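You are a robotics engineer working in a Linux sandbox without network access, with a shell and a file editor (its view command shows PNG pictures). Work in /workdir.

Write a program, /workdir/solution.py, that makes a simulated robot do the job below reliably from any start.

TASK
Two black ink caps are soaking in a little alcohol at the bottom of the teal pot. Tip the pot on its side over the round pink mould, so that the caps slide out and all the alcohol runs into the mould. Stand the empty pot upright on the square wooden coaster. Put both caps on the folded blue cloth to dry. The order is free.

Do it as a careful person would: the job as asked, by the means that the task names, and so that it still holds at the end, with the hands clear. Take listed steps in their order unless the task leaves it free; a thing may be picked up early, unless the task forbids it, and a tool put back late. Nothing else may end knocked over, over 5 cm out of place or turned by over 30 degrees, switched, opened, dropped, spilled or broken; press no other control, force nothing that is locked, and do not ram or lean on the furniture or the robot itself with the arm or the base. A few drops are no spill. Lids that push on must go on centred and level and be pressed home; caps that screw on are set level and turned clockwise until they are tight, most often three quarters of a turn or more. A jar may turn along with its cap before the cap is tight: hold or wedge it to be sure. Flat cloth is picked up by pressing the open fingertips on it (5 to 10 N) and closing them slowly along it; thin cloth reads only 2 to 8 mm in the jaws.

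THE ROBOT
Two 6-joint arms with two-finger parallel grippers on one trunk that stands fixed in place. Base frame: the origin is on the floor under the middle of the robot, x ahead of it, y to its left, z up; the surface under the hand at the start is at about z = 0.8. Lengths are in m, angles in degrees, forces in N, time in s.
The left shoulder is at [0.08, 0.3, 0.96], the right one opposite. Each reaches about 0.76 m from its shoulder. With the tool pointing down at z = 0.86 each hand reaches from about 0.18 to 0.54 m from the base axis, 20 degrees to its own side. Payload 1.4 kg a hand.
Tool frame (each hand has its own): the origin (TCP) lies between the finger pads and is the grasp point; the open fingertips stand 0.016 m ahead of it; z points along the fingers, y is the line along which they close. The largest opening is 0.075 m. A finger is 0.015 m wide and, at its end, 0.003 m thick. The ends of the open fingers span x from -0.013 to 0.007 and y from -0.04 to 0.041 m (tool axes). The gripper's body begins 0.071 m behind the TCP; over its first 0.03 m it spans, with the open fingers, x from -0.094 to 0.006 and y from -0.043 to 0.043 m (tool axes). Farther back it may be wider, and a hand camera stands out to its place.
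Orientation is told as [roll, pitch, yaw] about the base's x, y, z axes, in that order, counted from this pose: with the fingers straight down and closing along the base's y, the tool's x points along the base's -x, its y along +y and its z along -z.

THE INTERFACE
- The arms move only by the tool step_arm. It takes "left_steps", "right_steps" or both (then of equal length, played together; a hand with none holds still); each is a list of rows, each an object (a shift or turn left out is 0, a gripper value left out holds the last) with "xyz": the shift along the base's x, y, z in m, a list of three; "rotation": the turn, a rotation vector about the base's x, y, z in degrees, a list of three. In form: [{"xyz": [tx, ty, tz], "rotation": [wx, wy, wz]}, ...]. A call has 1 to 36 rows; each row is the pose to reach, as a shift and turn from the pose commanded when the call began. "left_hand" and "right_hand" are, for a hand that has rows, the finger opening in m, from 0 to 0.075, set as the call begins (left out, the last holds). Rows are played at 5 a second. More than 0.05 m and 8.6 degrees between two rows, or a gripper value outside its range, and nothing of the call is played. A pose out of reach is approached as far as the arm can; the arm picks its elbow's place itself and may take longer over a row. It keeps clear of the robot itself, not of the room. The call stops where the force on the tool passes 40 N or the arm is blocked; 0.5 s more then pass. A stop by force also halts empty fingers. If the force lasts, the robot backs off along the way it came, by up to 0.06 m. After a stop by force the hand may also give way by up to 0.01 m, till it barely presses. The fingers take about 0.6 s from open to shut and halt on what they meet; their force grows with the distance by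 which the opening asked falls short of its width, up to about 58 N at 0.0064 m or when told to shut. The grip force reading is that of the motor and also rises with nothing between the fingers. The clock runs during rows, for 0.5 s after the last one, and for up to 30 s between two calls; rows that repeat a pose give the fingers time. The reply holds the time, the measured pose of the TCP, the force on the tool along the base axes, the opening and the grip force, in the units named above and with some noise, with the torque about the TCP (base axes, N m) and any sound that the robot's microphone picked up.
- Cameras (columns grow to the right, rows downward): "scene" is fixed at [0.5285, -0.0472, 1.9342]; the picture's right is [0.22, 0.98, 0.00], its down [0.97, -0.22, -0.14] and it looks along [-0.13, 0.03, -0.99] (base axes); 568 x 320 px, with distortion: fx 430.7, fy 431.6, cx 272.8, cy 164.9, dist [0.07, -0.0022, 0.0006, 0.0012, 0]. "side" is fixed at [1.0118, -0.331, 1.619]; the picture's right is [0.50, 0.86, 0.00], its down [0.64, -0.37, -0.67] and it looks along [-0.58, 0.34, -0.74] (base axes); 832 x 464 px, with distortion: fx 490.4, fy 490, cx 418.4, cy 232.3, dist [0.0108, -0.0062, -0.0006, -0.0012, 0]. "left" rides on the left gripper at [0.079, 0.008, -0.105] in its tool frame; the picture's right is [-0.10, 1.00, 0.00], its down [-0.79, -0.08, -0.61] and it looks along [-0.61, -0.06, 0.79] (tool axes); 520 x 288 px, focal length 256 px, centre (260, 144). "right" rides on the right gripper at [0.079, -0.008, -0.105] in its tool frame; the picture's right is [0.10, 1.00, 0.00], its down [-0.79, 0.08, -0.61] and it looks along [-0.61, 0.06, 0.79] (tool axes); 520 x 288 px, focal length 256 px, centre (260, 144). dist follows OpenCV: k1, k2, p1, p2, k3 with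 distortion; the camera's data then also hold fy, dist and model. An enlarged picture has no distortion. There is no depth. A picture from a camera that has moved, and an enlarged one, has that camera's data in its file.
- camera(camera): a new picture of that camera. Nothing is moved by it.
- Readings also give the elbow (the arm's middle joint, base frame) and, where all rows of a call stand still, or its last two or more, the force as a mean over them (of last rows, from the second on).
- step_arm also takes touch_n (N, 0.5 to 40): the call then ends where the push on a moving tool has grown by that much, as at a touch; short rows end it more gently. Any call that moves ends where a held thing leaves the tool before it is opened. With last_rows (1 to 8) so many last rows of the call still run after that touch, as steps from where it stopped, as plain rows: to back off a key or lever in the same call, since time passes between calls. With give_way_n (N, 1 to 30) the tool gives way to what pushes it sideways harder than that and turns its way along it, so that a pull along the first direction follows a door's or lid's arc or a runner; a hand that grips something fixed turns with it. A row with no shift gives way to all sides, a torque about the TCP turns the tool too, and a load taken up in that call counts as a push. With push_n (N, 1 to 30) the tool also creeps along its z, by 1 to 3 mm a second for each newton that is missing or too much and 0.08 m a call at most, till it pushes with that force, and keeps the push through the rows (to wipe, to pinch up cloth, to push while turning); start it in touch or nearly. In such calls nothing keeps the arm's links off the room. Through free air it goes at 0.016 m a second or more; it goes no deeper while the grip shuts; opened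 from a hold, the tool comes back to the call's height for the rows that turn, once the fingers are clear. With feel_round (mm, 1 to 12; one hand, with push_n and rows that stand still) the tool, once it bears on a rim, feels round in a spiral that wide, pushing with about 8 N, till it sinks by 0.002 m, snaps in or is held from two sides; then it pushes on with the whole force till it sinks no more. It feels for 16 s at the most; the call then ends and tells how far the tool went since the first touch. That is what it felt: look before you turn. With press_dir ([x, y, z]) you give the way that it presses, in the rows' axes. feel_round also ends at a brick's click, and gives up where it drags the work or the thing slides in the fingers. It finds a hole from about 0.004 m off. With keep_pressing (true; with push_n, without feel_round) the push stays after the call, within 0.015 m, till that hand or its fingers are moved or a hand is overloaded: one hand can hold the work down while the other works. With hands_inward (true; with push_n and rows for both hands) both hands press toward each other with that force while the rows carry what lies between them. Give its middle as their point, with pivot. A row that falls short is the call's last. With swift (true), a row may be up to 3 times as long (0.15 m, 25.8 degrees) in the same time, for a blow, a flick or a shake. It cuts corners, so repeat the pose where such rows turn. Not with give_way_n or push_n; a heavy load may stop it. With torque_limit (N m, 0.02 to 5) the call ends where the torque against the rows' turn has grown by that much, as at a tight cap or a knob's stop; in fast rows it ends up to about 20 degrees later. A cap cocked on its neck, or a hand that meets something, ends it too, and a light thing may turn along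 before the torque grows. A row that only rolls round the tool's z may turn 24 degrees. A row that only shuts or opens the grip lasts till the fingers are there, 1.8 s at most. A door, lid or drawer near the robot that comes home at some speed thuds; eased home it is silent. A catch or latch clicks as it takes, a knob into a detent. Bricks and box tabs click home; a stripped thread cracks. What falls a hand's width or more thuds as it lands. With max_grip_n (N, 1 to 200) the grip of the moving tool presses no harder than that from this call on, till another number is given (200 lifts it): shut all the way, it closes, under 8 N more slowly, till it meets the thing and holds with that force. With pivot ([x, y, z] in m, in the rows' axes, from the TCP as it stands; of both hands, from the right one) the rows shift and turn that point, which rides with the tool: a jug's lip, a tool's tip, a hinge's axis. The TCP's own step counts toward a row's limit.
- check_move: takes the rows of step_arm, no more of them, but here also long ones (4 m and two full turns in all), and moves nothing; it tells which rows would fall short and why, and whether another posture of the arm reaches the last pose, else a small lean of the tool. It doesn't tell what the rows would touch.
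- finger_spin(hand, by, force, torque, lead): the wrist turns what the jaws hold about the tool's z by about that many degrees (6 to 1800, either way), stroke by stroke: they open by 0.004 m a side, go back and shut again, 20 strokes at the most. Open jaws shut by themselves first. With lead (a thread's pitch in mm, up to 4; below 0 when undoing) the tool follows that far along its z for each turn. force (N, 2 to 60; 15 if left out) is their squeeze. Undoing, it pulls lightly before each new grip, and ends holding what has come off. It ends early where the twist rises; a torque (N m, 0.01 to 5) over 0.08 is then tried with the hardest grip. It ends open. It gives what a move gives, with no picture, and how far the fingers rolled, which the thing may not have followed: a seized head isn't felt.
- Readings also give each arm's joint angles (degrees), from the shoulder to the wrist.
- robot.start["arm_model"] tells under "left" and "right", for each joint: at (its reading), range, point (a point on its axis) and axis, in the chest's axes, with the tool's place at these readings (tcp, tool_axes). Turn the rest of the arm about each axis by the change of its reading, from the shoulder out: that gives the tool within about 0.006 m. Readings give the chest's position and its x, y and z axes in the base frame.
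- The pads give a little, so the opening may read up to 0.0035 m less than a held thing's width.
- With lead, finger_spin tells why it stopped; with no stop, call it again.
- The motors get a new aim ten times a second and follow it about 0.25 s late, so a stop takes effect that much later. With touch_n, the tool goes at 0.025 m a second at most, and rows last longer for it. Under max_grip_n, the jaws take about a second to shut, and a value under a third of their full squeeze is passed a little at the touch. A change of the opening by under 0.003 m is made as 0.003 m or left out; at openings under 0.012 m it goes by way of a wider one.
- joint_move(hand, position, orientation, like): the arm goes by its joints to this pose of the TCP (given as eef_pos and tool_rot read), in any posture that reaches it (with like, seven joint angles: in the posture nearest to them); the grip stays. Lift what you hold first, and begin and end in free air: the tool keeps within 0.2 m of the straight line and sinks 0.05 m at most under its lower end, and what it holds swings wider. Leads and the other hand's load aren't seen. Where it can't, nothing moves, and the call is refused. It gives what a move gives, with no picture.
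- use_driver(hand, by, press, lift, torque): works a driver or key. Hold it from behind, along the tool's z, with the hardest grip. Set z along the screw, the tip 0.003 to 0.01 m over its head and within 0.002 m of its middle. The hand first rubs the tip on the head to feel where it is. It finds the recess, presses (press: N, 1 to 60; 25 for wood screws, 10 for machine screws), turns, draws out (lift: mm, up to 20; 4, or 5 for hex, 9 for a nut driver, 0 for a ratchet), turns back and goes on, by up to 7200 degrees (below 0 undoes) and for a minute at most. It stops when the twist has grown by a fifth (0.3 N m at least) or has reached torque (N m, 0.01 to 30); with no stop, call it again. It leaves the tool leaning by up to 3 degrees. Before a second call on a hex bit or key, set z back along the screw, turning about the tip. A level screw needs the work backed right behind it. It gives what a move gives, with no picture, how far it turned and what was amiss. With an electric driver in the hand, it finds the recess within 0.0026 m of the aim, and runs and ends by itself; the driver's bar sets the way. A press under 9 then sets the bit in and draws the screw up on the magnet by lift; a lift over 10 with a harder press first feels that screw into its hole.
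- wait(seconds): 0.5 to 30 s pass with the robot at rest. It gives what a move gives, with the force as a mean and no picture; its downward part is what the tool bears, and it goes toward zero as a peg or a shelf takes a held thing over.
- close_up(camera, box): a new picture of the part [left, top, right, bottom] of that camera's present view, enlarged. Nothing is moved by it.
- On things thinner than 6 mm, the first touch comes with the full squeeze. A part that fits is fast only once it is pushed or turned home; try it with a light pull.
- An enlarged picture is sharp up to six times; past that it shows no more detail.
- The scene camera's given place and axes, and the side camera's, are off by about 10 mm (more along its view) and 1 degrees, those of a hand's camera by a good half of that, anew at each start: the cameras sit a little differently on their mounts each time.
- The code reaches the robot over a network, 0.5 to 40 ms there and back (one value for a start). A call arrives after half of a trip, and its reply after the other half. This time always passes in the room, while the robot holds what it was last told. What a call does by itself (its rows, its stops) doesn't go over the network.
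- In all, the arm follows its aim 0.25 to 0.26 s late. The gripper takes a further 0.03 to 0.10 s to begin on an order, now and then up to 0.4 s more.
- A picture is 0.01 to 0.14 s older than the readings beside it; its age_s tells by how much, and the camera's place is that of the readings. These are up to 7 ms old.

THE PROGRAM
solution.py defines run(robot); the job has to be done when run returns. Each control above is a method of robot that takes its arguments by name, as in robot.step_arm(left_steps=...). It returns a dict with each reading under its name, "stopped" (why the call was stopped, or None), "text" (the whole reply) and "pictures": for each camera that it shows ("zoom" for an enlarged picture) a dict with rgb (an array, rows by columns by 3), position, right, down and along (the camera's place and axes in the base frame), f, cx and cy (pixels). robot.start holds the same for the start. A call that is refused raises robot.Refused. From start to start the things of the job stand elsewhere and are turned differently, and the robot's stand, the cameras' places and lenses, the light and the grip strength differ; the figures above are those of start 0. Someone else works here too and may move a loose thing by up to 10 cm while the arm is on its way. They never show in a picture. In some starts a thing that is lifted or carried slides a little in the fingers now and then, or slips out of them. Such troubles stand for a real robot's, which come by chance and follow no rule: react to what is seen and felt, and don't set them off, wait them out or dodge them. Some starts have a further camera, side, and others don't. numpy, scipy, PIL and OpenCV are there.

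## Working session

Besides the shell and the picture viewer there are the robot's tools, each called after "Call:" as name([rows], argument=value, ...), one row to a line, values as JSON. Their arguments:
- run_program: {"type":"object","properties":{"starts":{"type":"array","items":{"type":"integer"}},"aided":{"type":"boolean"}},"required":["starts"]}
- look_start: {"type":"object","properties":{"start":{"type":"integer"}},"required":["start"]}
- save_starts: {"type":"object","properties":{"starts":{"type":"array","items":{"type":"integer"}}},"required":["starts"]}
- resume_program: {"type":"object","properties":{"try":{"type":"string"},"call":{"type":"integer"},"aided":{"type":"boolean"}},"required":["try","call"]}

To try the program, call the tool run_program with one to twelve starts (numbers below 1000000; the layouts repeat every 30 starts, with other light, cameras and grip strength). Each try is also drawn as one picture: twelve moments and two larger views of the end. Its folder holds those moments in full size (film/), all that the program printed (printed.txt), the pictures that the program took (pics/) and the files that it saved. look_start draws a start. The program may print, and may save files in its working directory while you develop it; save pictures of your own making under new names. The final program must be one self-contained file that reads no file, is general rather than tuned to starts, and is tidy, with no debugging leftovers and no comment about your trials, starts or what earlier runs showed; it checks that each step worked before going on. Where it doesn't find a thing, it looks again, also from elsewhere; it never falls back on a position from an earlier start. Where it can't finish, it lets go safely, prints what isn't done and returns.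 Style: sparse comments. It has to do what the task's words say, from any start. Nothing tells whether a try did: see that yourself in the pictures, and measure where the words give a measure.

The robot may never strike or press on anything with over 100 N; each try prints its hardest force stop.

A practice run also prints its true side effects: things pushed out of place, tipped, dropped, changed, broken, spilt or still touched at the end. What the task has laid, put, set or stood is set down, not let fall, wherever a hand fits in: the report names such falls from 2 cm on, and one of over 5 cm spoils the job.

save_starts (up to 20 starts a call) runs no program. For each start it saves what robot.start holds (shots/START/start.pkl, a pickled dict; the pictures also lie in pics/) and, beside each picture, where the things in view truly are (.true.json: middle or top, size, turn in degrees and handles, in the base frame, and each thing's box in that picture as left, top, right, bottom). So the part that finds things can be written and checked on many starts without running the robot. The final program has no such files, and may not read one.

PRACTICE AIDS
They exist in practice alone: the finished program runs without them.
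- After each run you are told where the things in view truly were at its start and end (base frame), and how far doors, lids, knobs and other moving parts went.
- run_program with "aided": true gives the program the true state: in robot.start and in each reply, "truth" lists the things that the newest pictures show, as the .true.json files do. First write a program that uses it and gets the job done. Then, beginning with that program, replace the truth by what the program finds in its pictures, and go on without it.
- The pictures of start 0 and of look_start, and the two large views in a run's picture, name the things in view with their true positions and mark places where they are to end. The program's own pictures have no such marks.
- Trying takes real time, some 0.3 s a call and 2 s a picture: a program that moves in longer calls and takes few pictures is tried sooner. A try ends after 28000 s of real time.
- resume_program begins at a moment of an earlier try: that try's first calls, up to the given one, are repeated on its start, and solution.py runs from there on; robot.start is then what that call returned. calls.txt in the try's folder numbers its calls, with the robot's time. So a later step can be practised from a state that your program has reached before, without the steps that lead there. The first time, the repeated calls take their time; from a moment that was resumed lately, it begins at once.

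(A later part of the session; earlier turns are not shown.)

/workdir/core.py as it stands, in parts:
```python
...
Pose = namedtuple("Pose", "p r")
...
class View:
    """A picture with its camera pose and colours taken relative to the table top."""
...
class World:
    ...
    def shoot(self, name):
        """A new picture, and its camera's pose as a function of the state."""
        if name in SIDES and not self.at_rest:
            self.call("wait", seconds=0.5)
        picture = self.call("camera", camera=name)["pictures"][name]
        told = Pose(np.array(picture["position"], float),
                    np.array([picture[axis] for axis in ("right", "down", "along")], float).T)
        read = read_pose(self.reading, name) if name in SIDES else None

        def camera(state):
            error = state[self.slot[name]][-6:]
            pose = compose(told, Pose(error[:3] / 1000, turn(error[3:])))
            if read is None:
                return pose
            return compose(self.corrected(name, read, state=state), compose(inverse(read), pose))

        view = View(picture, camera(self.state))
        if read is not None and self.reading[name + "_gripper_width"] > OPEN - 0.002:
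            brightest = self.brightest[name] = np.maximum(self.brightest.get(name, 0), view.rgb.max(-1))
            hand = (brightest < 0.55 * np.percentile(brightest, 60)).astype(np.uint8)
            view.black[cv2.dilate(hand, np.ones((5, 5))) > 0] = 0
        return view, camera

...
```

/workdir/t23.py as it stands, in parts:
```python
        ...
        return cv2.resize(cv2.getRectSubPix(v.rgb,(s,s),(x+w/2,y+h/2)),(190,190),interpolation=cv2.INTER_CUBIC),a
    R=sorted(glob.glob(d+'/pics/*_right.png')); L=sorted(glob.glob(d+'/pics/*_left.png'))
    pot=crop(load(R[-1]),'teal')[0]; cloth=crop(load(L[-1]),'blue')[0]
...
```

```bash
cd /workdir && for d in runs/019_start106 runs/019_start109 runs/022_start*; do echo "== $d"; awk '{ $1="";$2="";$3=""; print }' $d/calls.txt | sed -E 's/[0-9.]+/N/g' | sort | uniq -c | sort -rn | cut -c1-200; done; ls runs/022_start113/pics | grep png | tr '\n' ' '; ls runs/022_start113/film
```

```text
== runs/019_start106
    174    step_arm
     81    camera
     44    wait
== runs/019_start109
    184    step_arm
     85    camera
     48    wait
== runs/022_start110
    147    step_arm
     76    camera
     40    wait
== runs/022_start111
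    146    step_arm
     76    camera
     40    wait
== runs/022_start112
    151    step_arm
     76    camera
     40    wait
== runs/022_start113
    156    step_arm
     76    camera
     40    wait
== runs/022_start114
    151    step_arm
     76    camera
     40    wait
== runs/022_start115
    141    step_arm
     76    camera
     40    wait
== runs/022_start116
    147    step_arm
     76    camera
     40    wait
== runs/022_start117
    155    step_arm
     76    camera
     40    wait
== runs/022_start118
    153    step_arm
     76    camera
     40    wait
== runs/022_start119
    146    step_arm
     76    camera
     40    wait
000_left.png 000_right.png 000_scene.png 000_side.png 004_scene.png 005_side.png 008_scene.png 009_side.png 011_left.png 014_scene.png 015_side.png 017_left.png 020_scene.png 021_side.png 023_left.png 024_left.png 028_scene.png 029_side.png 031_right.png 034_scene.png 035_side.png 037_right.png 040_scene.png 041_side.png 043_right.png 044_right.png 047_scene.png 048_side.png 053_right.png 058_right.png 064_right.png 076_right.png 082_right.png 086_right.png 089_right.png 096_right.png 097_left.png 098_scene.png 099_side.png 106_right.png 107_left.png 108_scene.png 109_side.png 113_right.png 114_left.png 115_scene.png 116_side.png 121_right.png 126_right.png 131_right.png 136_right.png 142_right.png 160_right.png 163_right.png 166_right.png 170_scene.png 171_side.png 173_left.png 174_scene.png 175_side.png 176_right.png 192_right.png 196_left.png 200_left.png 206_left.png 231_left.png 232_scene.png 233_side.png 247_left.png 250_left.png 254_left.png 257_left.png 260_left.png 285_left.png 286_scene.png 287_side.png 300_left.png 303_left.png 306_scene.png 307_side.png 00_0s.png
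01_19s.png
02_39s.png
03_67s.png
04_91s.png
05_128s.png
06_150s.png
07_200s.png
08_241s.png
09_329s.png
10_378s.png
11_413s.png
```

View /workdir/runs/022_start113/film.png

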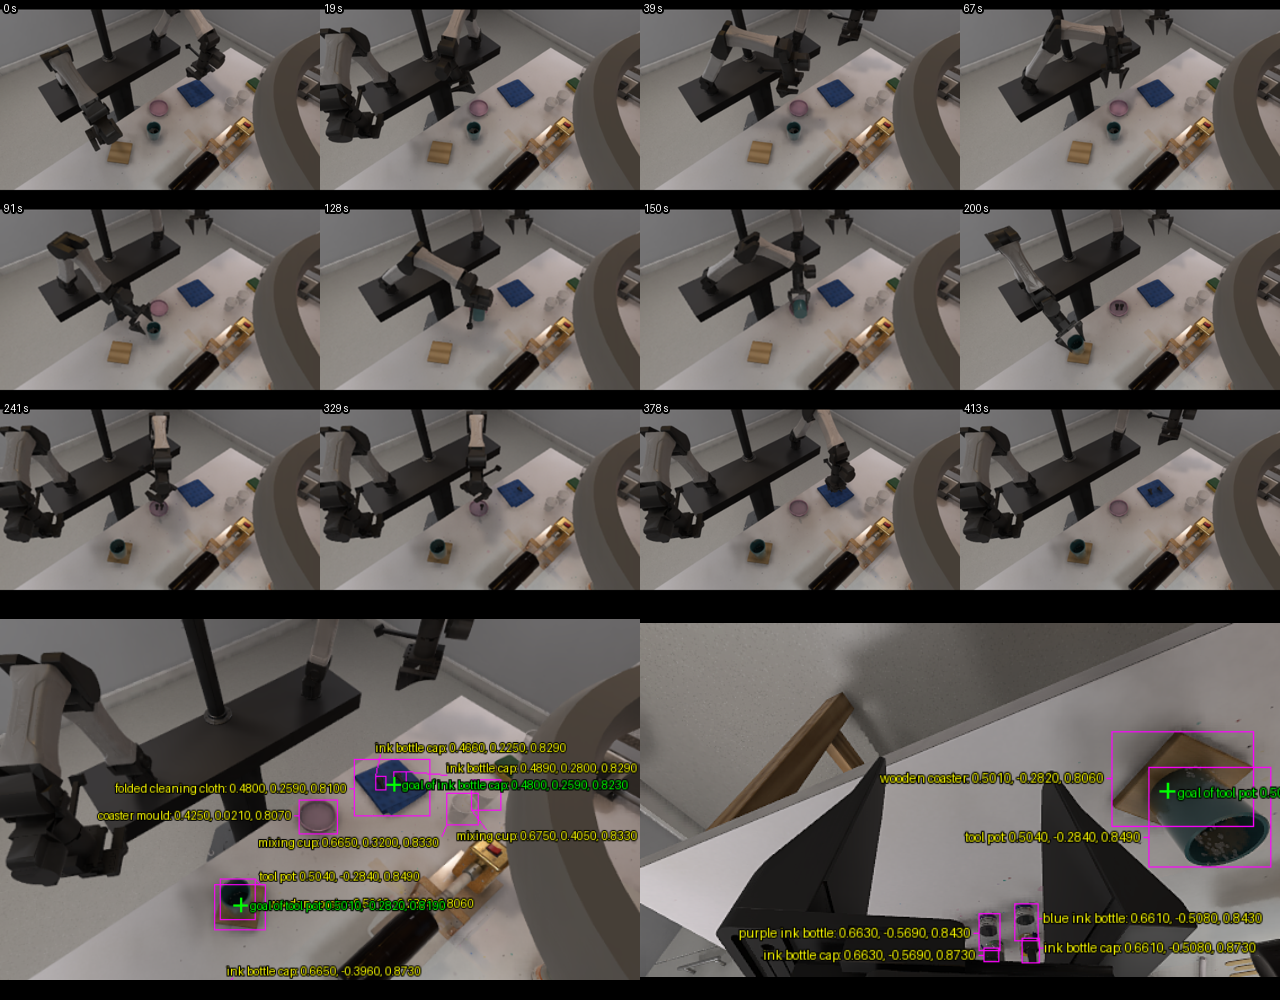

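```bash
cd /workdir && python3 - <<'E'
import cv2,numpy as np
d='runs/022_start113/pics/'
ims=[cv2.resize(cv2.imread(d+f),None,fx=1.5,fy=1.5,interpolation=cv2.INTER_CUBIC) for f in ['043_right.png','142_right.png','176_right.png','192_right.png']]
im=np.vstack([np.hstack(ims[:2]),np.hstack(ims[2:])])
cv2.imwrite('pics/b.png',np.clip(im*1.3,0,255).astype(np.uint8))
E
```

```text
(no output)
```

View /workdir/pics/b.png

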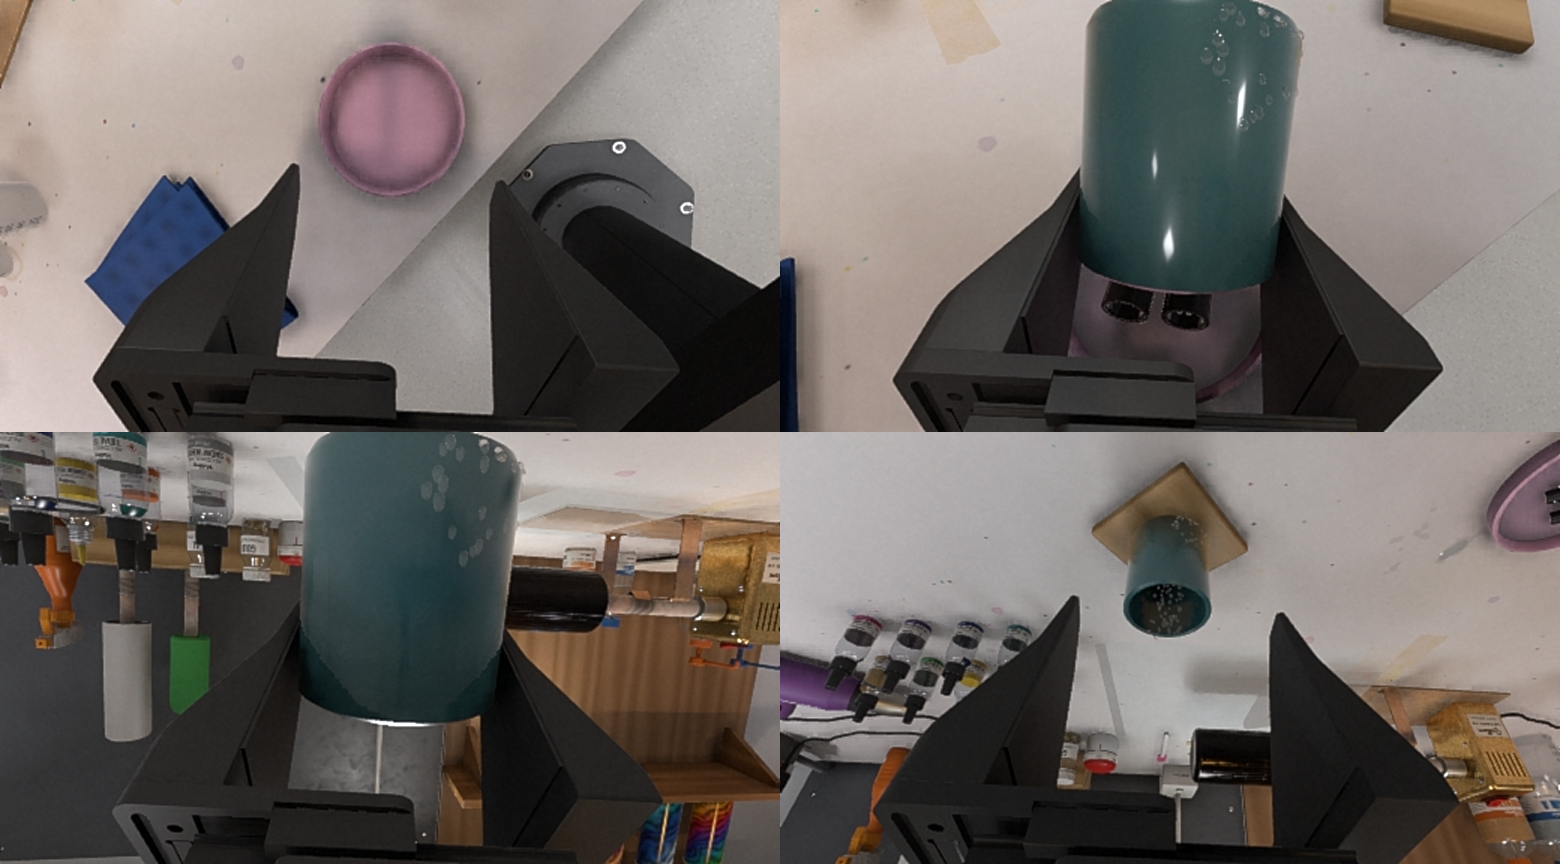

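```bash
cd /workdir && python3 - <<'E'
import cv2,numpy as np
d='runs/022_start113/pics/'
fs=['037_right','053_right','058_right','064_right','076_right','082_right','086_right','089_right','096_right','106_right','113_right','121_right']
ims=[]
for f in fs:
    im=np.clip(cv2.imread(d+f+'.png')*1.3,0,255).astype(np.uint8)
    cv2.putText(im,f,(4,16),0,0.6,(0,255,255),2); ims.append(im)
im=np.vstack([np.hstack(ims[i:i+3]) for i in range(0,12,3)])
cv2.imwrite('pics/b.png',im)
E
```

```text
(no output)
```

View /workdir/pics/b.png

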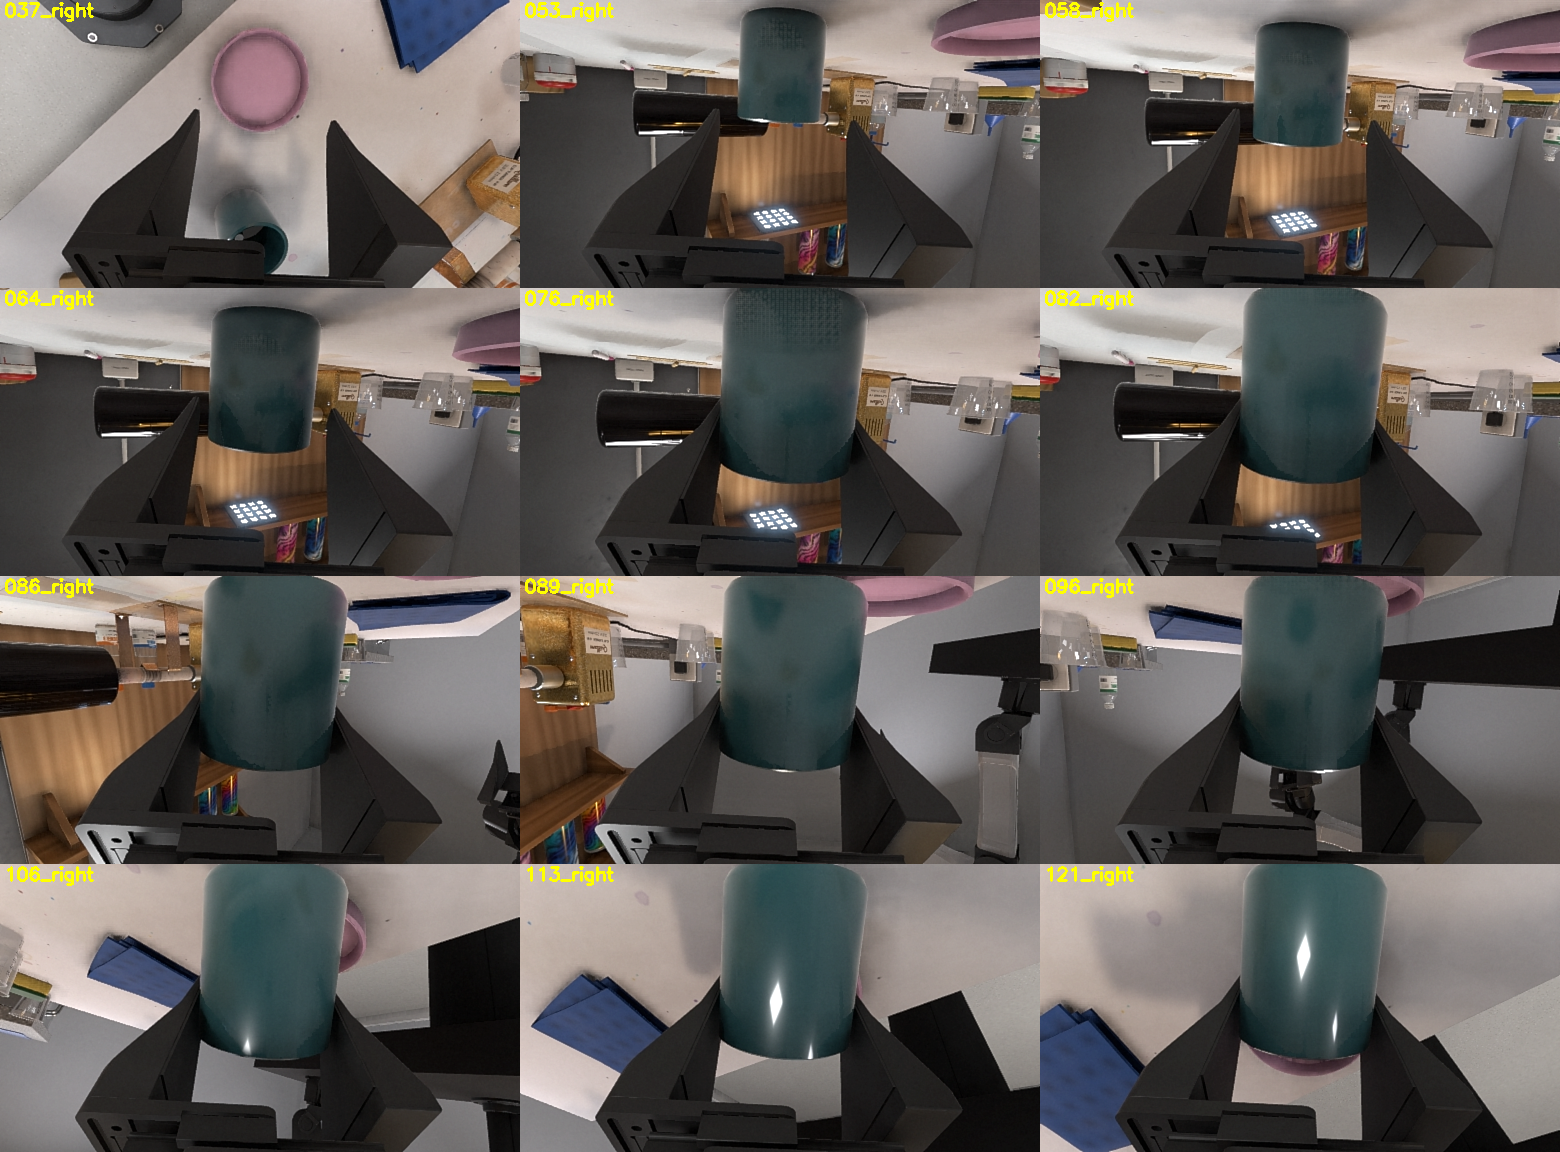

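```bash
cd /workdir && python3 - <<'E'
import cv2,numpy as np
d='runs/022_start113/pics/'
fs=['126_right','131_right','136_right','017_left','023_left','031_right','196_left','247_left','250_left']
ims=[]
for f in fs:
    im=np.clip(cv2.imread(d+f+'.png')*1.3,0,255).astype(np.uint8)
    im=cv2.resize(im,None,fx=1.25,fy=1.25,interpolation=cv2.INTER_CUBIC)
    cv2.putText(im,f,(4,16),0,0.6,(0,255,255),2); ims.append(im)
im=np.vstack([np.hstack(ims[i:i+3]) for i in range(0,9,3)])
cv2.imwrite('pics/b.png',im)
E
```

```text
(no output)
```

View /workdir/pics/b.png

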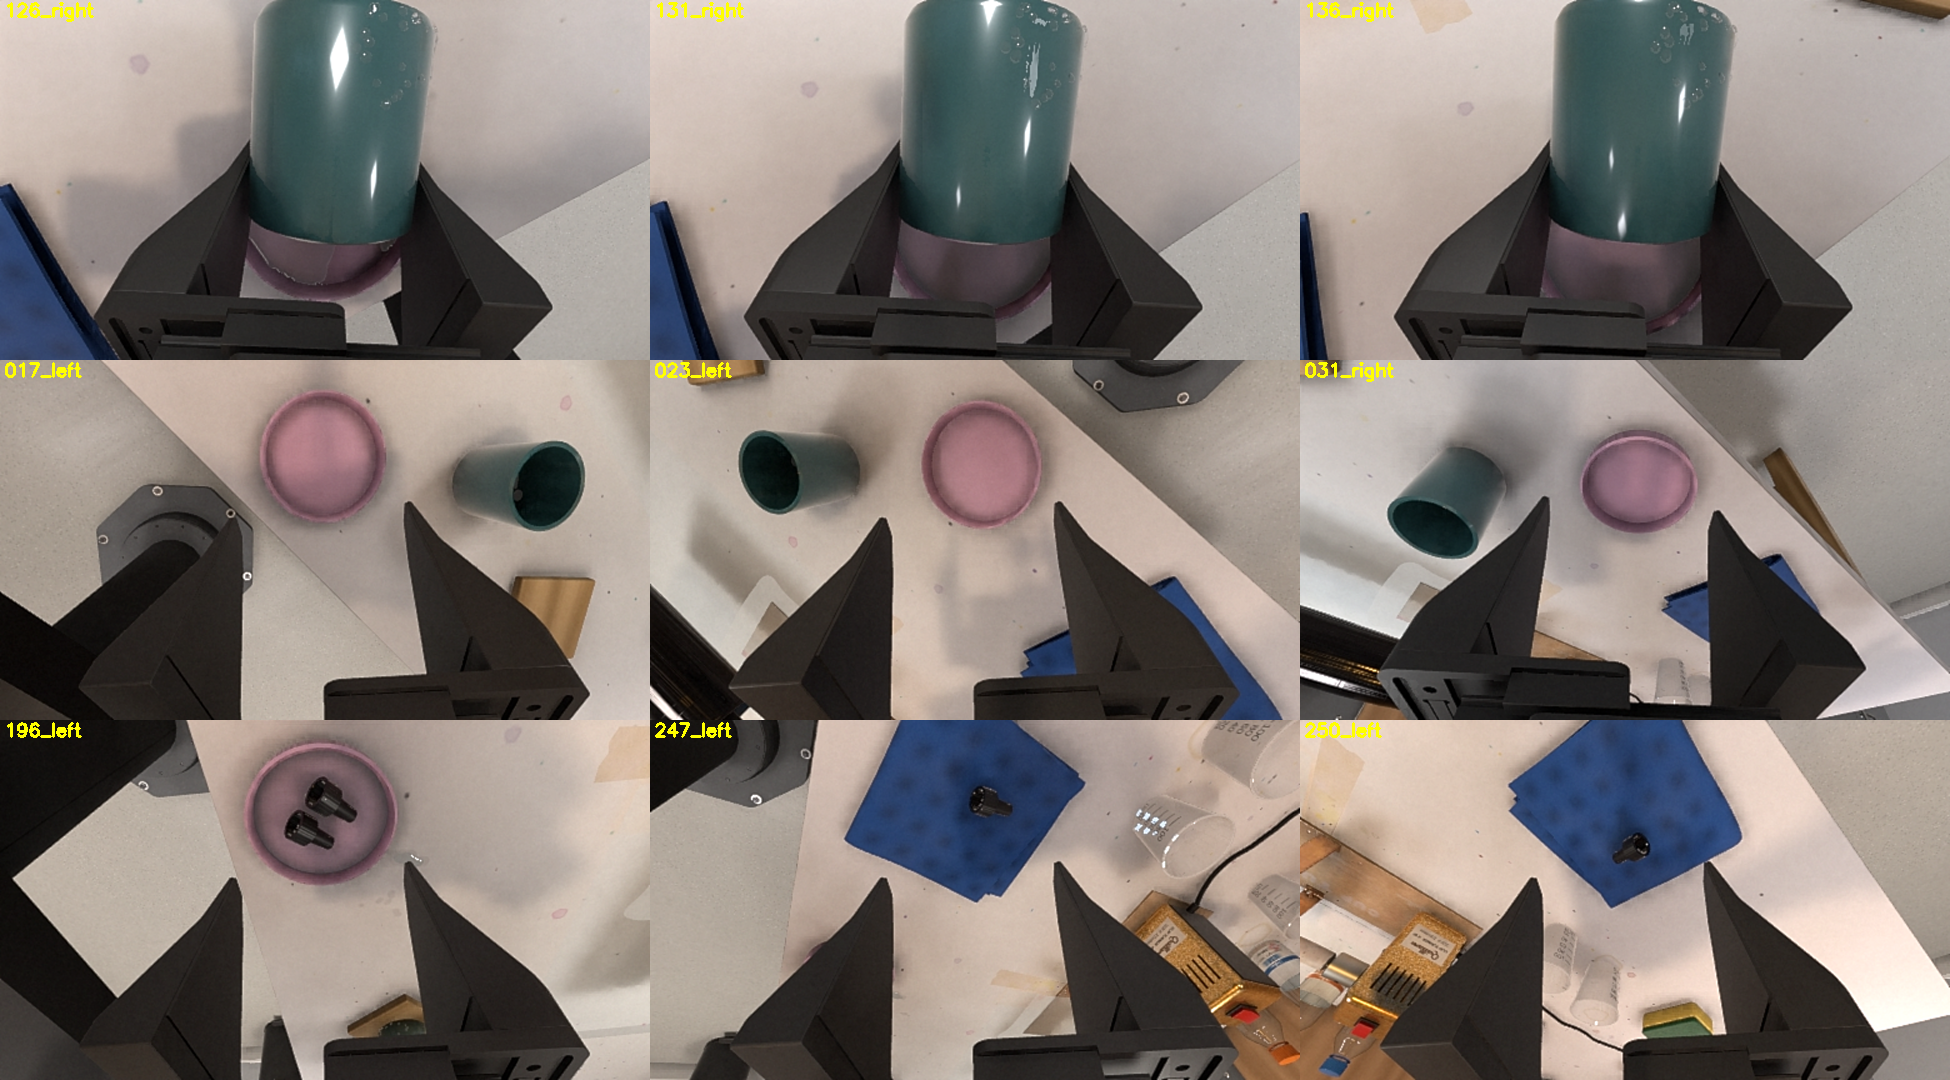

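```bash
cd /workdir && ls src && grep -nE "^def |^class |    def " solution.py | tr '\n' ';' | cut -c1-6000
```

```text
a_head.py
b_vision.py
b_vision2.py
c_world.py
d_arm.py
e_pot.py
f_caps.py
g_job.py
27:class Setback(Exception):;33:def unit(v):;37:def turn(vector):;42:def turn_vector(matrix):;46:def about(axis, angle):;50:def apply(pose, points):;54:def compose(a, b):;58:def inverse(a):;62:def shifted(pose, by):;66:def on_table(xy, height=0.0):;70:def gap(a, b):;74:def between(a, b, share):;78:def apart(a, b):;82:def pick(poses, i):;86:def penalty(value, wanted, softness):;90:def grid(*axes):;94:def prism(radius, low, high, sides=48):;123:def shoulder(side):;127:def forward(joints, side):;139:def joints_for(pose, side):;158:def slack(joints):;162:def hand_outline(width=OPEN):;177:def lowest(pose, points=HAND):;186:class View:;189:    def __init__(self, picture, camera):;213:    def _table_tone(self, tone):;222:    def project(self, points):;226:    def rays(self, pixels):;230:    def on_level(self, pixels, z):;234:    def scale(self, point):;238:    def framed(self, pixels, border=0):;241:    def sample(self, image, pixels, outside=0.0):;245:    def blobs(self, colour):;251:def silhouette(view, body, pose, count=140):;266:def best_overlap(view, body, pose, shifts):;281:def find_edges(view, colour, pixels, normals, reach):;301:def fit_outline(view, body, pose, spread, frame=np.eye(3)):;325:def middle_of(name, pose):;329:def find_body(view, name, expected=None, level=0.0, unsure=1.0):;331:    def possible(point):;358:def find_fingertips(brightness):;374:def fit_held_pot(view, pot, tool):;396:def cap_pose(cap):;400:class CapFinder:;403:    def __init__(self, views, middle, radius):;414:    def mask(self, cap, grow=1.0):;424:    def guesses(self, floor, wanted, count=300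):;442:    def refine(self, cap, others, steps):;447:        def value(c):;457:    def quality(self, cap, others):;463:    def find(self, floor, wanted):;490:def read_pose(reading, hand):;495:class World:;498:    def __init__(self, robot):;511:    def call(self, control, **arguments):;517:    def place(self, name):;520:    def put(self, name, xy):;525:    def level(self, name):;529:    def inset(self, name, points):;535:    def floor(self, points):;540:    def ground(self, points, caps_in_mould=False):;548:    def headroom(self, pose, points, caps_in_mould=False):;552:    def venture(self, pose, points):;558:    def corrected(self, hand, pose, sign=1, state=None):;565:    def shoot(self, name):;574:        def camera(state):;588:    def _innovation(self, residual, noise):;593:    def _surprise(self, value, jacobian, noise):;596:    def _absorb(self, value, jacobian, noise):;602:    def _sighting(self, name, fit, view, camera, fixed):;615:        def residual(state):;622:    def _learn(self, name, fit, sighting, moved):;637:    def look(self, camera_name, names=BODIES):;659:    def sight_fingertips(self, hand):;666:        def residual(state):;680:def attitudes(yaws, leans, sways):;688:class Arm:;691:    def __init__(self, world, hand):;696:    def pose(self):;700:    def width(self):;704:    def holding(self):;707:    def joints(self, pose):;710:    def strain(self, pose):;713:    def follow(self, poses, step=0.035, angle=7.0, **options):;738:    def near(self, target, within):;742:    def settle(self, target, within=0.002, tries=4):;748:    def creep(self, target, step=0.01, within=0.002, tries=4, give=np.inf):;761:    def within_reach(self, pose):;768:    def travel(self, target):;775:    def glide(self, target):;783:    def withdraw(self):;788:    def fingers(self, width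, force=200):;792:    def grip(self, force, widths):;799:    def facing(self, target, distance=0.29, wrist=(0, 0)):;805:    def park(self, watching=None):;824:class PotHand:;827:    def __init__(self, world, arm, watch):;832:    def pot(self):;836:    def points(self):;840:    def slid(self):;843:    def tool(self, pot):;846:    def upright(self, xy, level):;860:    def take(self):;865:        def before(back, rise):;882:    def check_hold(self):;890:    def carry(self, goal, caps_in_mould):;903:    def tipped(self, tilt, heading, spin, caps_in_mould=False):;912:    def plan(self):;939:    def pour(self, caps_in_mould):;963:    def right(self, around):;970:    def stand(self, xy, level):;983:    def let_go(self):;1005:def finger_points(opening):;1013:def distances_to_cap(points, cap):;1022:class CapHand:;1025:    def __init__(self, world, arm, watch):;1029:    def find(self, middle, radius, distance=0.24, on_cloth=False):;1031:        def wanted(points):;1034:        def target():;1048:    def room(self, points, others):;1055:    def awkwardness(self, poses):;1060:    def best_pick(self, cap, others, turns=PICKS):;1091:    def hover_over(self, pose, cap, others):;1107:    def take(self, caps, laid):;1124:    def descend(self, pose, opening):;1131:    def rake(self, cap, others):;1135:        def stroke(lying, turns):;1151:    def lay(self, cap, laid):;1157:        def goal():;1182:    def let_go(self):;1197:class Job:;1198:    def __init__(self, robot):;1208:    def use(self, hand, watching=None):;1216:    def overview(self, names=BODIES):;1219:    def watch(self, name):;1223:    def locate(self, name):;1237:    def prepare(self):;1255:    def hold_pot(self, hand, watching):;1266:    def put_pot_aside(self):;1275:    def empty_pot(self):;1285:    def mould_looks_empty(self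):;1295:    def stand_pot(self):;1313:    def pot_centred(self):;1316:    def stray_caps(self, spots):;1318:        def loose(*where):;1328:    def count_laid(self):;1332:    def move_cap(self):;1357:    def check_all(self):;1369:    def recover(self):;1389:    def next_step(self):;1400:    def clear_hands(self):;1407:    def undone(self):;1413:def run(robot):;
```

```bash
cd /workdir && cat > t24.py <<'E'
import glob,json,sys,cv2,numpy as np
from core import *
def load(f):
    j=json.load(open(f[:-4]+'.json')); j['rgb']=cv2.imread(f)[...,::-1].copy()
    return View(j,Pose(np.array(j['position']),np.array([j['right'],j['down'],j['along']]).T))
ims=[]
for r in sys.argv[1:]:
  for d in sorted(glob.glob(f'runs/{r}_start*')):
    R=sorted(glob.glob(d+'/pics/*_right.png'))
    im=cv2.imread(R[-1])
    im=im[0:190,150:520]
    im=np.clip(im*(170/np.median(im)),0,255).astype(np.uint8)
    cv2.putText(im,d.split('start')[1],(4,16),0,0.6,(0,255,255),2); ims.append(im)
while len(ims)%5: ims.append(np.zeros_like(ims[0]))
cv2.imwrite('pics/b.png',np.vstack([np.hstack(ims[i:i+5]) for i in range(0,len(ims),5)]))
E
python3 t24.py 019 022
```

```text
(no output)
```

View /workdir/pics/b.png

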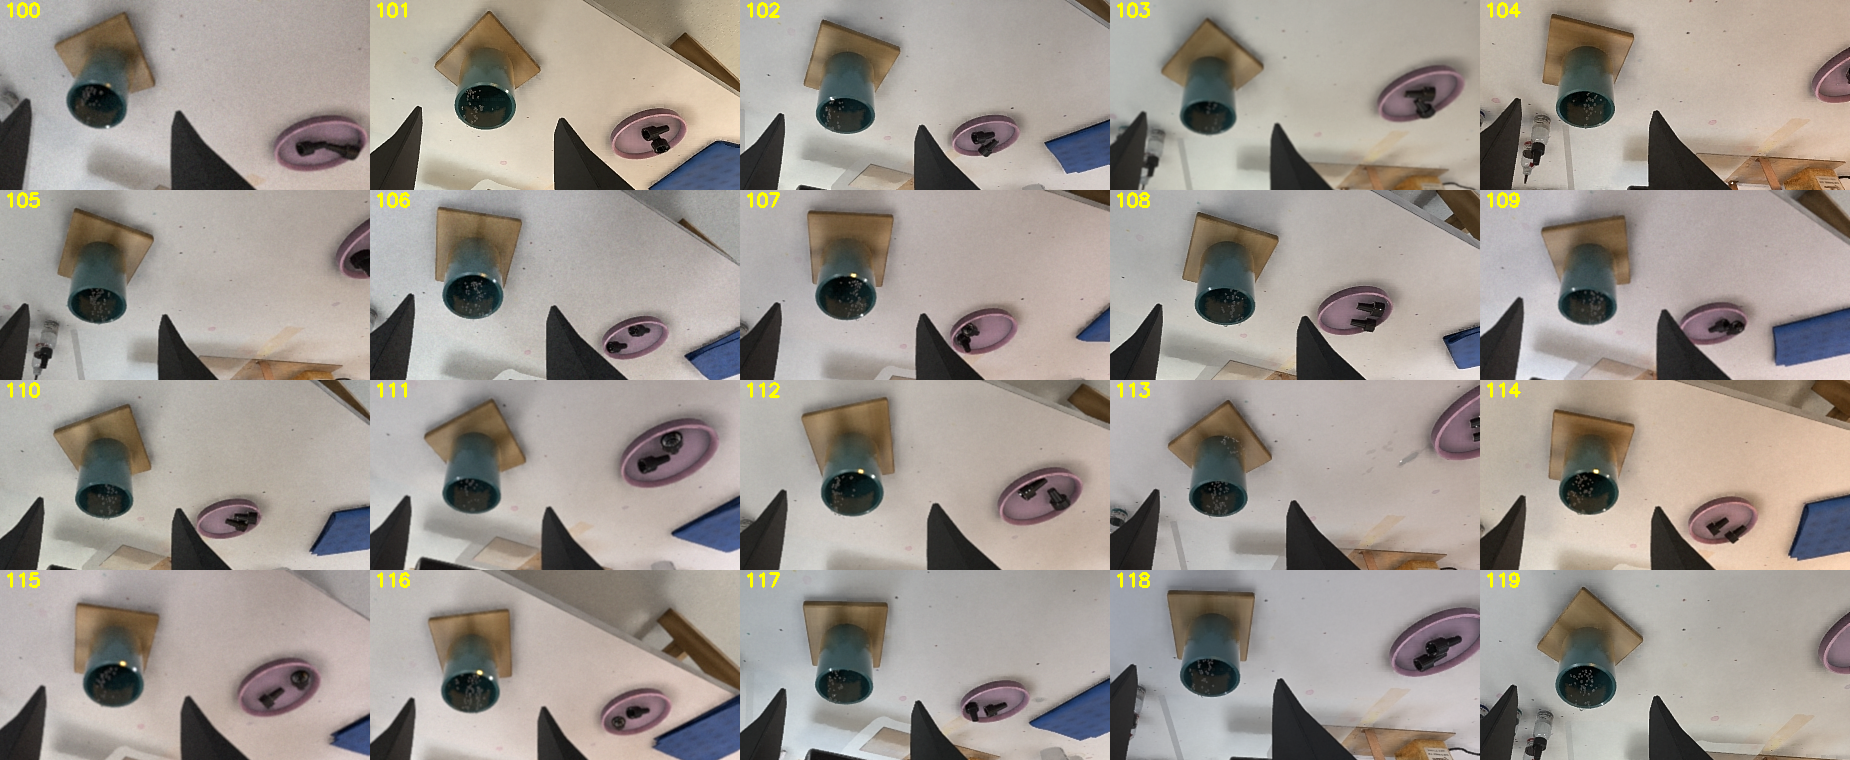

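```bash
cd /workdir && sed -n 1,30p solution.py && sed -n 100,122p solution.py && sed -n 705,822p solution.py && sed -n 812,1003p solution.py | sed -n 10,200p
```

```text
"""Tip the teal pot out over the pink mould, stand it on the coaster, lay the caps on the cloth.

Lengths are in m and angles in degrees unless a comment says otherwise.
"""
from collections import namedtuple
from contextlib import suppress

import cv2
import numpy as np
from scipy.ndimage import map_coordinates
from scipy.spatial.transform import Rotation

TABLE = 0.8
UP = np.array([0.0, 0.0, 1.0])
WORK_AREA = np.array([[0.2, -0.5], [0.64, 0.52]])

POT_R, POT_H = 0.034, 0.075
MOULD_R, MOULD_INNER, MOULD_H, MOULD_FLOOR = 0.0522, 0.0485, 0.014, 0.004
COASTER_SIDE, COASTER_H = 0.1, 0.012
CLOTH_SIDE, CLOTH_H = 0.163, 0.02
CAP_R, CAP_SKIRT, NOZZLE_R, CAP_TIP_R, CAP_H = 0.0107, 0.014, 0.006, 0.0045, 0.034

Pose = namedtuple("Pose", "p r")
Body = namedtuple("Body", "colour radius height points")


class Setback(Exception):
    """A step went wrong and may be tried again."""


    "mould": Body("pink", MOULD_R, MOULD_H, prism(MOULD_R, 0, MOULD_H)),
    "pot": Body("teal", POT_R, POT_H, prism(POT_R, 0, POT_H)),
    "coaster": Body("wood", COASTER_SIDE / 2, COASTER_H,
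                    prism(COASTER_SIDE / np.sqrt(2), 0, COASTER_H, 4)),
    "cloth": Body("blue", CLOTH_SIDE / 2, CLOTH_H, prism(CLOTH_SIDE / np.sqrt(2), 0, CLOTH_H, 4)),
}
SQUARE = ("coaster", "cloth")


# ---------------------------------------------------------------- arm model

DOWN = np.diag([-1.0, 1.0, -1.0])
UPPER_ARM, FOREARM, ELBOW_BEND, WRIST_LINK = 0.264, 0.2522, 13.8, 0.074
WRIST = np.array([-0.044, 0.0, -0.1663])
JOINT_LOW = np.array([-148, -88, 22, -88, -88, -118.0])
JOINT_HIGH = np.array([148, 118, 175, 88, 88, 118.0])
OPEN, TIP_AHEAD = 0.075, 0.016
LENS = np.array([0.079, 0.0, -0.105])
GAZE = np.array([-0.397, 0.0, 0.918])
FINGERTIPS = np.array([[0.006, -0.0396, TIP_AHEAD], [0.006, 0.0396, TIP_AHEAD]])
SIDES = {"left": 1, "right": -1}


        return self.held_width is not None and self.width > 0.4 * self.held_width

    def joints(self, pose):
        return joints_for(pose, self.side)

    def strain(self, pose):
        return penalty(slack(self.joints(pose)), 10, 3)

    def follow(self, poses, step=0.035, angle=7.0, **options):
        """Play straight pieces through the poses. Shifts count from the read pose, which keeps the sag out."""
        origin = read_pose(self.world.reading, self.hand)
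        path = [origin]
        for pose in poses:
            start, end = path[-1], self.world.corrected(self.hand, pose, -1)
            distance, rotation = apart(start, end)
            sweep = abs(self.joints(end) - self.joints(start))[:3].max()
            count = int(max(distance / step, rotation / angle, sweep / 8)) + 1
            path += [between(start, end, (i + 1) / count) for i in range(count)]
        path = path[1:] + path[-1:] * 2
        for i in range(0, len(path), 36):
            rows = [{"xyz": (pose.p - origin.p).tolist(), "rotation": turn_vector(pose.r @ origin.r.T).tolist()}
                    for pose in path[i:i + 36]]
            reply = self.world.call("step_arm", **{self.hand + "_steps": rows}, **options)
            origin = path[i + len(rows) - 1]
            distance, rotation = apart(read_pose(reply, self.hand), origin)
            if self.held_width and not self.holding:
                self.held_width = None
                raise Setback(f"something slipped out of the {self.hand} hand")
            if reply["stopped"]:
                raise Setback(reply["stopped"])
            if "out of reach" in reply["text"] and (distance > 0.035 or rotation > 12):
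                raise Setback(f"the {self.hand} arm fell short")

    def near(self, target, within):
        distance, rotation = apart(self.pose, target)
        return distance < within and rotation < 700 * within

    def settle(self, target, within=0.002, tries=4):
        """Correct what friction and load leave over."""
        for _ in range(tries):
            if not self.near(target, within):
                self.follow([target])

    def creep(self, target, step=0.01, within=0.002, tries=4, give=np.inf):
        """Go straight, correcting on the way; held up from below by more than give, ease off and stop."""
        start, behind = self.pose, np.zeros(3)
        count = int(apart(start, target)[0] / step) + 1
        for i in range(1, count + tries + 1):
            aim = between(start, target, min(i / count, 1))
            if i > count and self.near(target, within):
                break
            self.follow([aim], step=0.005)
            behind += self.pose.p - aim.p
            if behind[2] > give:
                return self.follow([shifted(self.pose, 0.6 * behind)])

    def within_reach(self, pose):
        """The pose, leant forward as far as the arm needs."""
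        across = np.cross(unit((pose.p - shoulder(self.side)) * [1, 1, 0]), UP)
        leans = np.arange(0, 41, 2.0)
        poses = Pose(np.tile(pose.p, (len(leans), 1)), turn(np.outer(leans, across)) @ pose.r)
        return pick(poses, (self.strain(poses) + leans / 5).argmin())

    def travel(self, target):
        """Go by the joints, over everything on the table."""
        start, end = self.joints(self.pose), self.joints(target)
        path = forward(np.linspace(start, end, int(abs(end - start).max() / 10) + 2), self.side)
        lift = np.maximum(CRUISE - lowest(path), 0)
        self.follow([self.within_reach(shifted(pick(path, i), UP * lift[i])) for i in range(len(lift))] + [target])

    def glide(self, target):
        """Go level at the present height, the wrist turning the way that its joints allow."""
        start, end = self.pose, self.joints(target)
        for share in (0.25, 0.5, 0.75, 1.0):
            r = forward(self.joints(start) * (1 - share) + end * share, self.side).r
            self.follow([Pose(between(start, target, share).p, r)], step=0.02, angle=6)
        self.settle(target, 0.003)

    def withdraw(self):
        """Draw empty fingers back the way they point, then open them."""
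        self.creep(shifted(self.pose, -0.045 * self.pose.r[:, 2]), step=0.016, within=0.01)
        self.fingers(OPEN)

    def fingers(self, width, force=200):
        self.held_width = None
        self.follow([self.pose] * 6, max_grip_n=force, **{self.hand + "_hand": width})

    def grip(self, force, widths):
        """Shut the fingers; True if they come to rest within one of the ranges."""
        self.fingers(0.0, force)
        if any(least < self.width < most for least, most in widths):
            self.held_width = self.width
        return self.holding

    def facing(self, target, distance=0.29, wrist=(0, 0)):
        """A pose from which the hand's camera looks down on the target, with the wrist joints near a wish."""
        poses = Pose(target - LOOKS @ (LENS + distance * GAZE), LOOKS)
        cost = self.strain(poses) + penalty(lowest(poses), CRUISE, 0.006) + 5 * (1 + LOOKS[:, 2] @ GAZE)
        return pick(poses, (cost + np.square((self.joints(poses)[:, 4:] - wrist) / 25).sum(1)).argmin())

    def park(self, watching=None):
        spot = np.array([0.28, 0.45 * self.side, 0.98])
        if watching is None:
            return self.travel(Pose(spot, about("z", 30 * self.side) @ DOWN))
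        poses = Pose(np.tile(spot + [0, 0, 0.04], (len(LOOKS), 1)), LOOKS)
        aim = (unit(watching - poses.p - LOOKS @ LENS) * (LOOKS @ GAZE)).sum(1)
        return self.travel(pick(poses, (self.strain(poses) - 60 * aim).argmin()))


# ---------------------------------------------------------------- the pot

GRIP_LEAN, GRIP_HEIGHT, POT_FORCE = 63, 0.058, 35
CARRY = 0.012
TILTS = np.array([0, 15, 30, 42, 54, 64, 72, 79, 86, 93, 102, 110, 115, 119, 123, 127.0])
DRY_TILT, LIP_BEFORE_MIDDLE = 55, 0.018
FRESH_HOLD = Pose(UP * GRIP_HEIGHT, about("y", -GRIP_LEAN) @ DOWN)
POT_POINTS = np.vstack([prism(POT_R, 0, POT_H, 12), prism(POT_R, 0.025, 0.05, 8)])

POT_POINTS = np.vstack([prism(POT_R, 0, POT_H, 12), prism(POT_R, 0.025, 0.05, 8)])


class PotHand:
    """Takes, tips and stands the pot with one arm."""

    def __init__(self, world, arm, watch):
        self.world, self.arm, self.watch = world, arm, watch
        self.hold, self.tilted = FRESH_HOLD, []

    @property
    def pot(self):
        return compose(self.arm.pose, inverse(self.hold))

    @property
    def points(self):
        return np.vstack([POT_POINTS, apply(self.hold, hand_outline(2 * POT_R))])

    @property
    def slid(self):
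        return self.hold.p[2] > POT_H

    def tool(self, pot):
        return compose(pot, self.hold)

    def upright(self, xy, level):
        """The pot's pose at a place, turned to suit the arm and what lies about."""
        start = shoulder(self.arm.side)
        offsets = np.arange(-60, 61, 4.0)
        r = about("z", np.degrees(np.arctan2(xy[1] - start[1], xy[0] - start[0])) + offsets)
        pots = Pose(np.tile(on_table(xy, level), (len(r), 1)), r)
        tools = self.tool(pots)
        behind = HAND[HAND[:, 2] < -0.08]
        cost = np.square(offsets / 40)
        for back in (0, 0.04, 0.07):
            poses = shifted(tools, -back * r[..., 0])
            cost += self.arm.strain(poses) + penalty(self.world.headroom(poses, behind), 0.01, 0.003)
        return pick(pots, cost.argmin())

    def take(self):
        world, arm = self.world, self.arm
        start = self.upright(world.place("pot"), world.level("pot"))
        ahead = start.r[:, 0]

        def before(back, rise):
            pot = Pose(on_table(world.place("pot"), world.level("pot")), start.r)
            return shifted(self.tool(pot), rise * UP - back * ahead)

        arm.travel(before(0.085, 0.04))
        for back, rise in ((0.085, 0.025), (0.065, 0.008), (0.04, 0.002)):
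            arm.creep(before(back, rise), step=0.02, within=0.003)
            if "pot" not in world.look(arm.hand, ["pot"])[1] or gap(world.place("pot"), start.p) > 0.02:
                raise Setback("the pot is not where it was")
        arm.settle(before(0.04, 0.002), 0.0015)
        arm.creep(before(0, 0), step=0.014)
        if not arm.grip(POT_FORCE, [(0.06, 0.072)]):
            raise Setback("the fingers missed the pot")
        world.lifted.add("pot")
        self.hold = compose(inverse(Pose(on_table(world.place("pot"), world.level("pot")), start.r)), arm.pose)
        self.check_hold()

    def check_hold(self):
        """See how the pot sits in the fingers now."""
        view, _ = self.world.shoot(self.arm.hand)
        pot = self.pot
        fit = fit_held_pot(view, pot, self.arm.pose)
        if fit.cover > 0.25:
            self.hold = compose(inverse(fit.pose), self.arm.pose)

    def carry(self, goal, caps_in_mould):
        """Bring the pot over a place, as low as what lies on the way allows."""
        start = self.pot
        start = Pose(start.p, turn(np.degrees(np.cross(start.r[:, 2], UP))) @ start.r)
        way = [between(start, goal, share) for share in np.linspace(0, 1, 12)]
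        height = max(pot.p[2] - self.world.headroom(pot, self.points, caps_in_mould) for pot in way) + CARRY + 0.004
        way = [Pose(np.r_[pot.p[:2], height], pot.r) for pot in way]
        self.arm.settle(self.tool(way[0]), 0.005, 5)
        for pot in way[4::4] + way[-1:]:
            self.check_hold()
            self.arm.follow([self.tool(pot)], step=0.015, angle=4)
        self.arm.settle(self.tool(way[-1]), 0.004)

    def tipped(self, tilt, heading, spin, caps_in_mould=False):
        """Pot poses with the lip over the mould, as low as pot and hand allow, and the lip's heights."""
        toward = about("z", heading)
        r = toward @ about("y", tilt)
        lip = on_table(self.world.place("mould")) - LIP_BEFORE_MIDDLE * toward[..., 0]
        pot = Pose(lip - r @ [POT_R, 0, POT_H], r @ about("z", spin))
        height = CARRY - self.world.headroom(pot, self.points, caps_in_mould)
        return shifted(pot, height[..., None] * UP), height

    def plan(self):
        """Heading and spin for each tilt: the smoothest way within reach that keeps the lip low, and its cost."""
        angles = np.arange(-180, 180, 5.0)
        heading, spin = np.meshgrid(angles, angles, indexing="ij")
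        moves = list(zip(*grid(range(-2, 3), range(-2, 3))))
        total, choices, last = 0, [], None
        for tilt in TILTS:
            pot, height = self.tipped(tilt, heading, spin)
            tool = self.tool(pot)
            joints = self.arm.joints(tool)
            if last is not None:
                options = [np.roll(total, m, (0, 1)) + np.square((joints - np.roll(last, m, (0, 1))) / 20).sum(-1)
                           + 0.03 * np.dot(m, m) for m in moves]
                choices.append(np.argmin(options, 0))
                total = np.min(options, 0)
            total = total + self.arm.strain(tool) + 0.3 * self.arm.strain(shifted(tool, 0.03 * UP))
            total += (tilt > 75) * np.square(height / 0.02)
            last = joints
        i = np.array(np.unravel_index(total.argmin(), total.shape))
        way = [angles[i]]
        for choice in choices[::-1]:
            i = (i - moves[choice[tuple(i)]]) % len(angles)
            way.append(angles[i])
        way = np.unwrap(way[::-1], period=360, axis=0)
        way[1:-1] = (way[:-2] + 2 * way[1:-1] + way[2:]) / 4
        return np.column_stack([TILTS, way]), total.min()

    def pour(self, caps_in_mould):
        """Tip the pot out and right it again; False if mould or pot shifted before anything could run."""
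        world, arm = self.world, self.arm
        planned = world.place("mould")
        steps = self.plan()[0]
        self.carry(self.tipped(*steps[0])[0], caps_in_mould)
        for k, step in enumerate(steps):
            dry = step[0] < DRY_TILT
            arm.follow([self.tool(self.tipped(*step, caps_in_mould)[0])], step=0.008, angle=4 if dry else 1.5)
            self.tilted = steps[:k + 1]
            if k % 2 == 0:
                self.check_hold()
            if dry and k % 2 == 0:
                self.watch("mould")
                if self.slid or gap(world.place("mould"), planned) > 0.015:
                    self.right(planned)
                    return False
            arm.settle(self.tool(self.tipped(*step, caps_in_mould)[0]), 0.004, 2)
        world.call("wait", seconds=2)
        arm.creep(self.tool(shifted(self.tipped(*steps[-1], True)[0], 0.01 * UP)), within=0.005)
        world.call("wait", seconds=1)
        self.right(planned)
        return True

    def right(self, around):
        """Go back through the tilts, clear of caps that stand in the mould."""
        offset = np.r_[around - self.world.place("mould"), 0.008]
        while len(self.tilted):
            steps, self.tilted = self.tilted[:-4:-1], self.tilted[:-3]
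            self.arm.follow([self.tool(shifted(self.tipped(*step, True)[0], offset)) for step in steps], 0.015, 5)

    def stand(self, xy, level):
        """Set the pot down at the place that it hangs over, and draw the hand back."""
        arm = self.arm
        self.check_hold()
        pot = self.upright(xy, level)
        arm.creep(self.tool(shifted(pot, 0.005 * UP)), step=0.008)
        for _ in range(5):
            height = self.pot.p[2]
            arm.follow([self.tool(shifted(pot, -0.004 * UP))], step=0.003)
            if self.pot.p[2] > height - 0.001 and height < pot.p[2] + 0.007:
                return self.let_go()
        raise Setback("the pot does not come to stand")

    def let_go(self):
        arm = self.arm
        if "pot" in self.world.lifted:
            self.world.put("pot", self.pot.p)
        arm.fingers(OPEN)
        self.world.lifted.discard("pot")
        self.hold, self.tilted = FRESH_HOLD, []
        back = -unit(arm.pose.r[:, 2] * [1, 1, 0])
        arm.creep(shifted(arm.pose, 0.06 * back + 0.025 * UP), step=0.022, within=0.01)


# ---------------------------------------------------------------- the caps

CAP_FORCE, HOVER, GIVE, WELL_ON_CLOTH = 12, 0.05, 0.017, 0.055
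PAD = np.array([-0.002, 0.0, TIP_AHEAD - 0.008])
# Place along the cap from its middle, width there, whether the jaws close along the axis, handicap.
CAP_HOLDS = [(-0.009, 2 * CAP_R, False, 0.0), (0.0095, 0.011, False, 1.0), (0.0, CAP_H, True, 4.0)]
CAP_WIDTHS = [(width - 0.0035, width + 0.003) for _, width, _, _ in CAP_HOLDS]
PICKS = attitudes(np.arange(-180, 180, 7.5), np.arange(-10, 46, 9.0), np.arange(-21, 22, 7.0))
Pick = namedtuple("Pick", "cost room pose opening")
```

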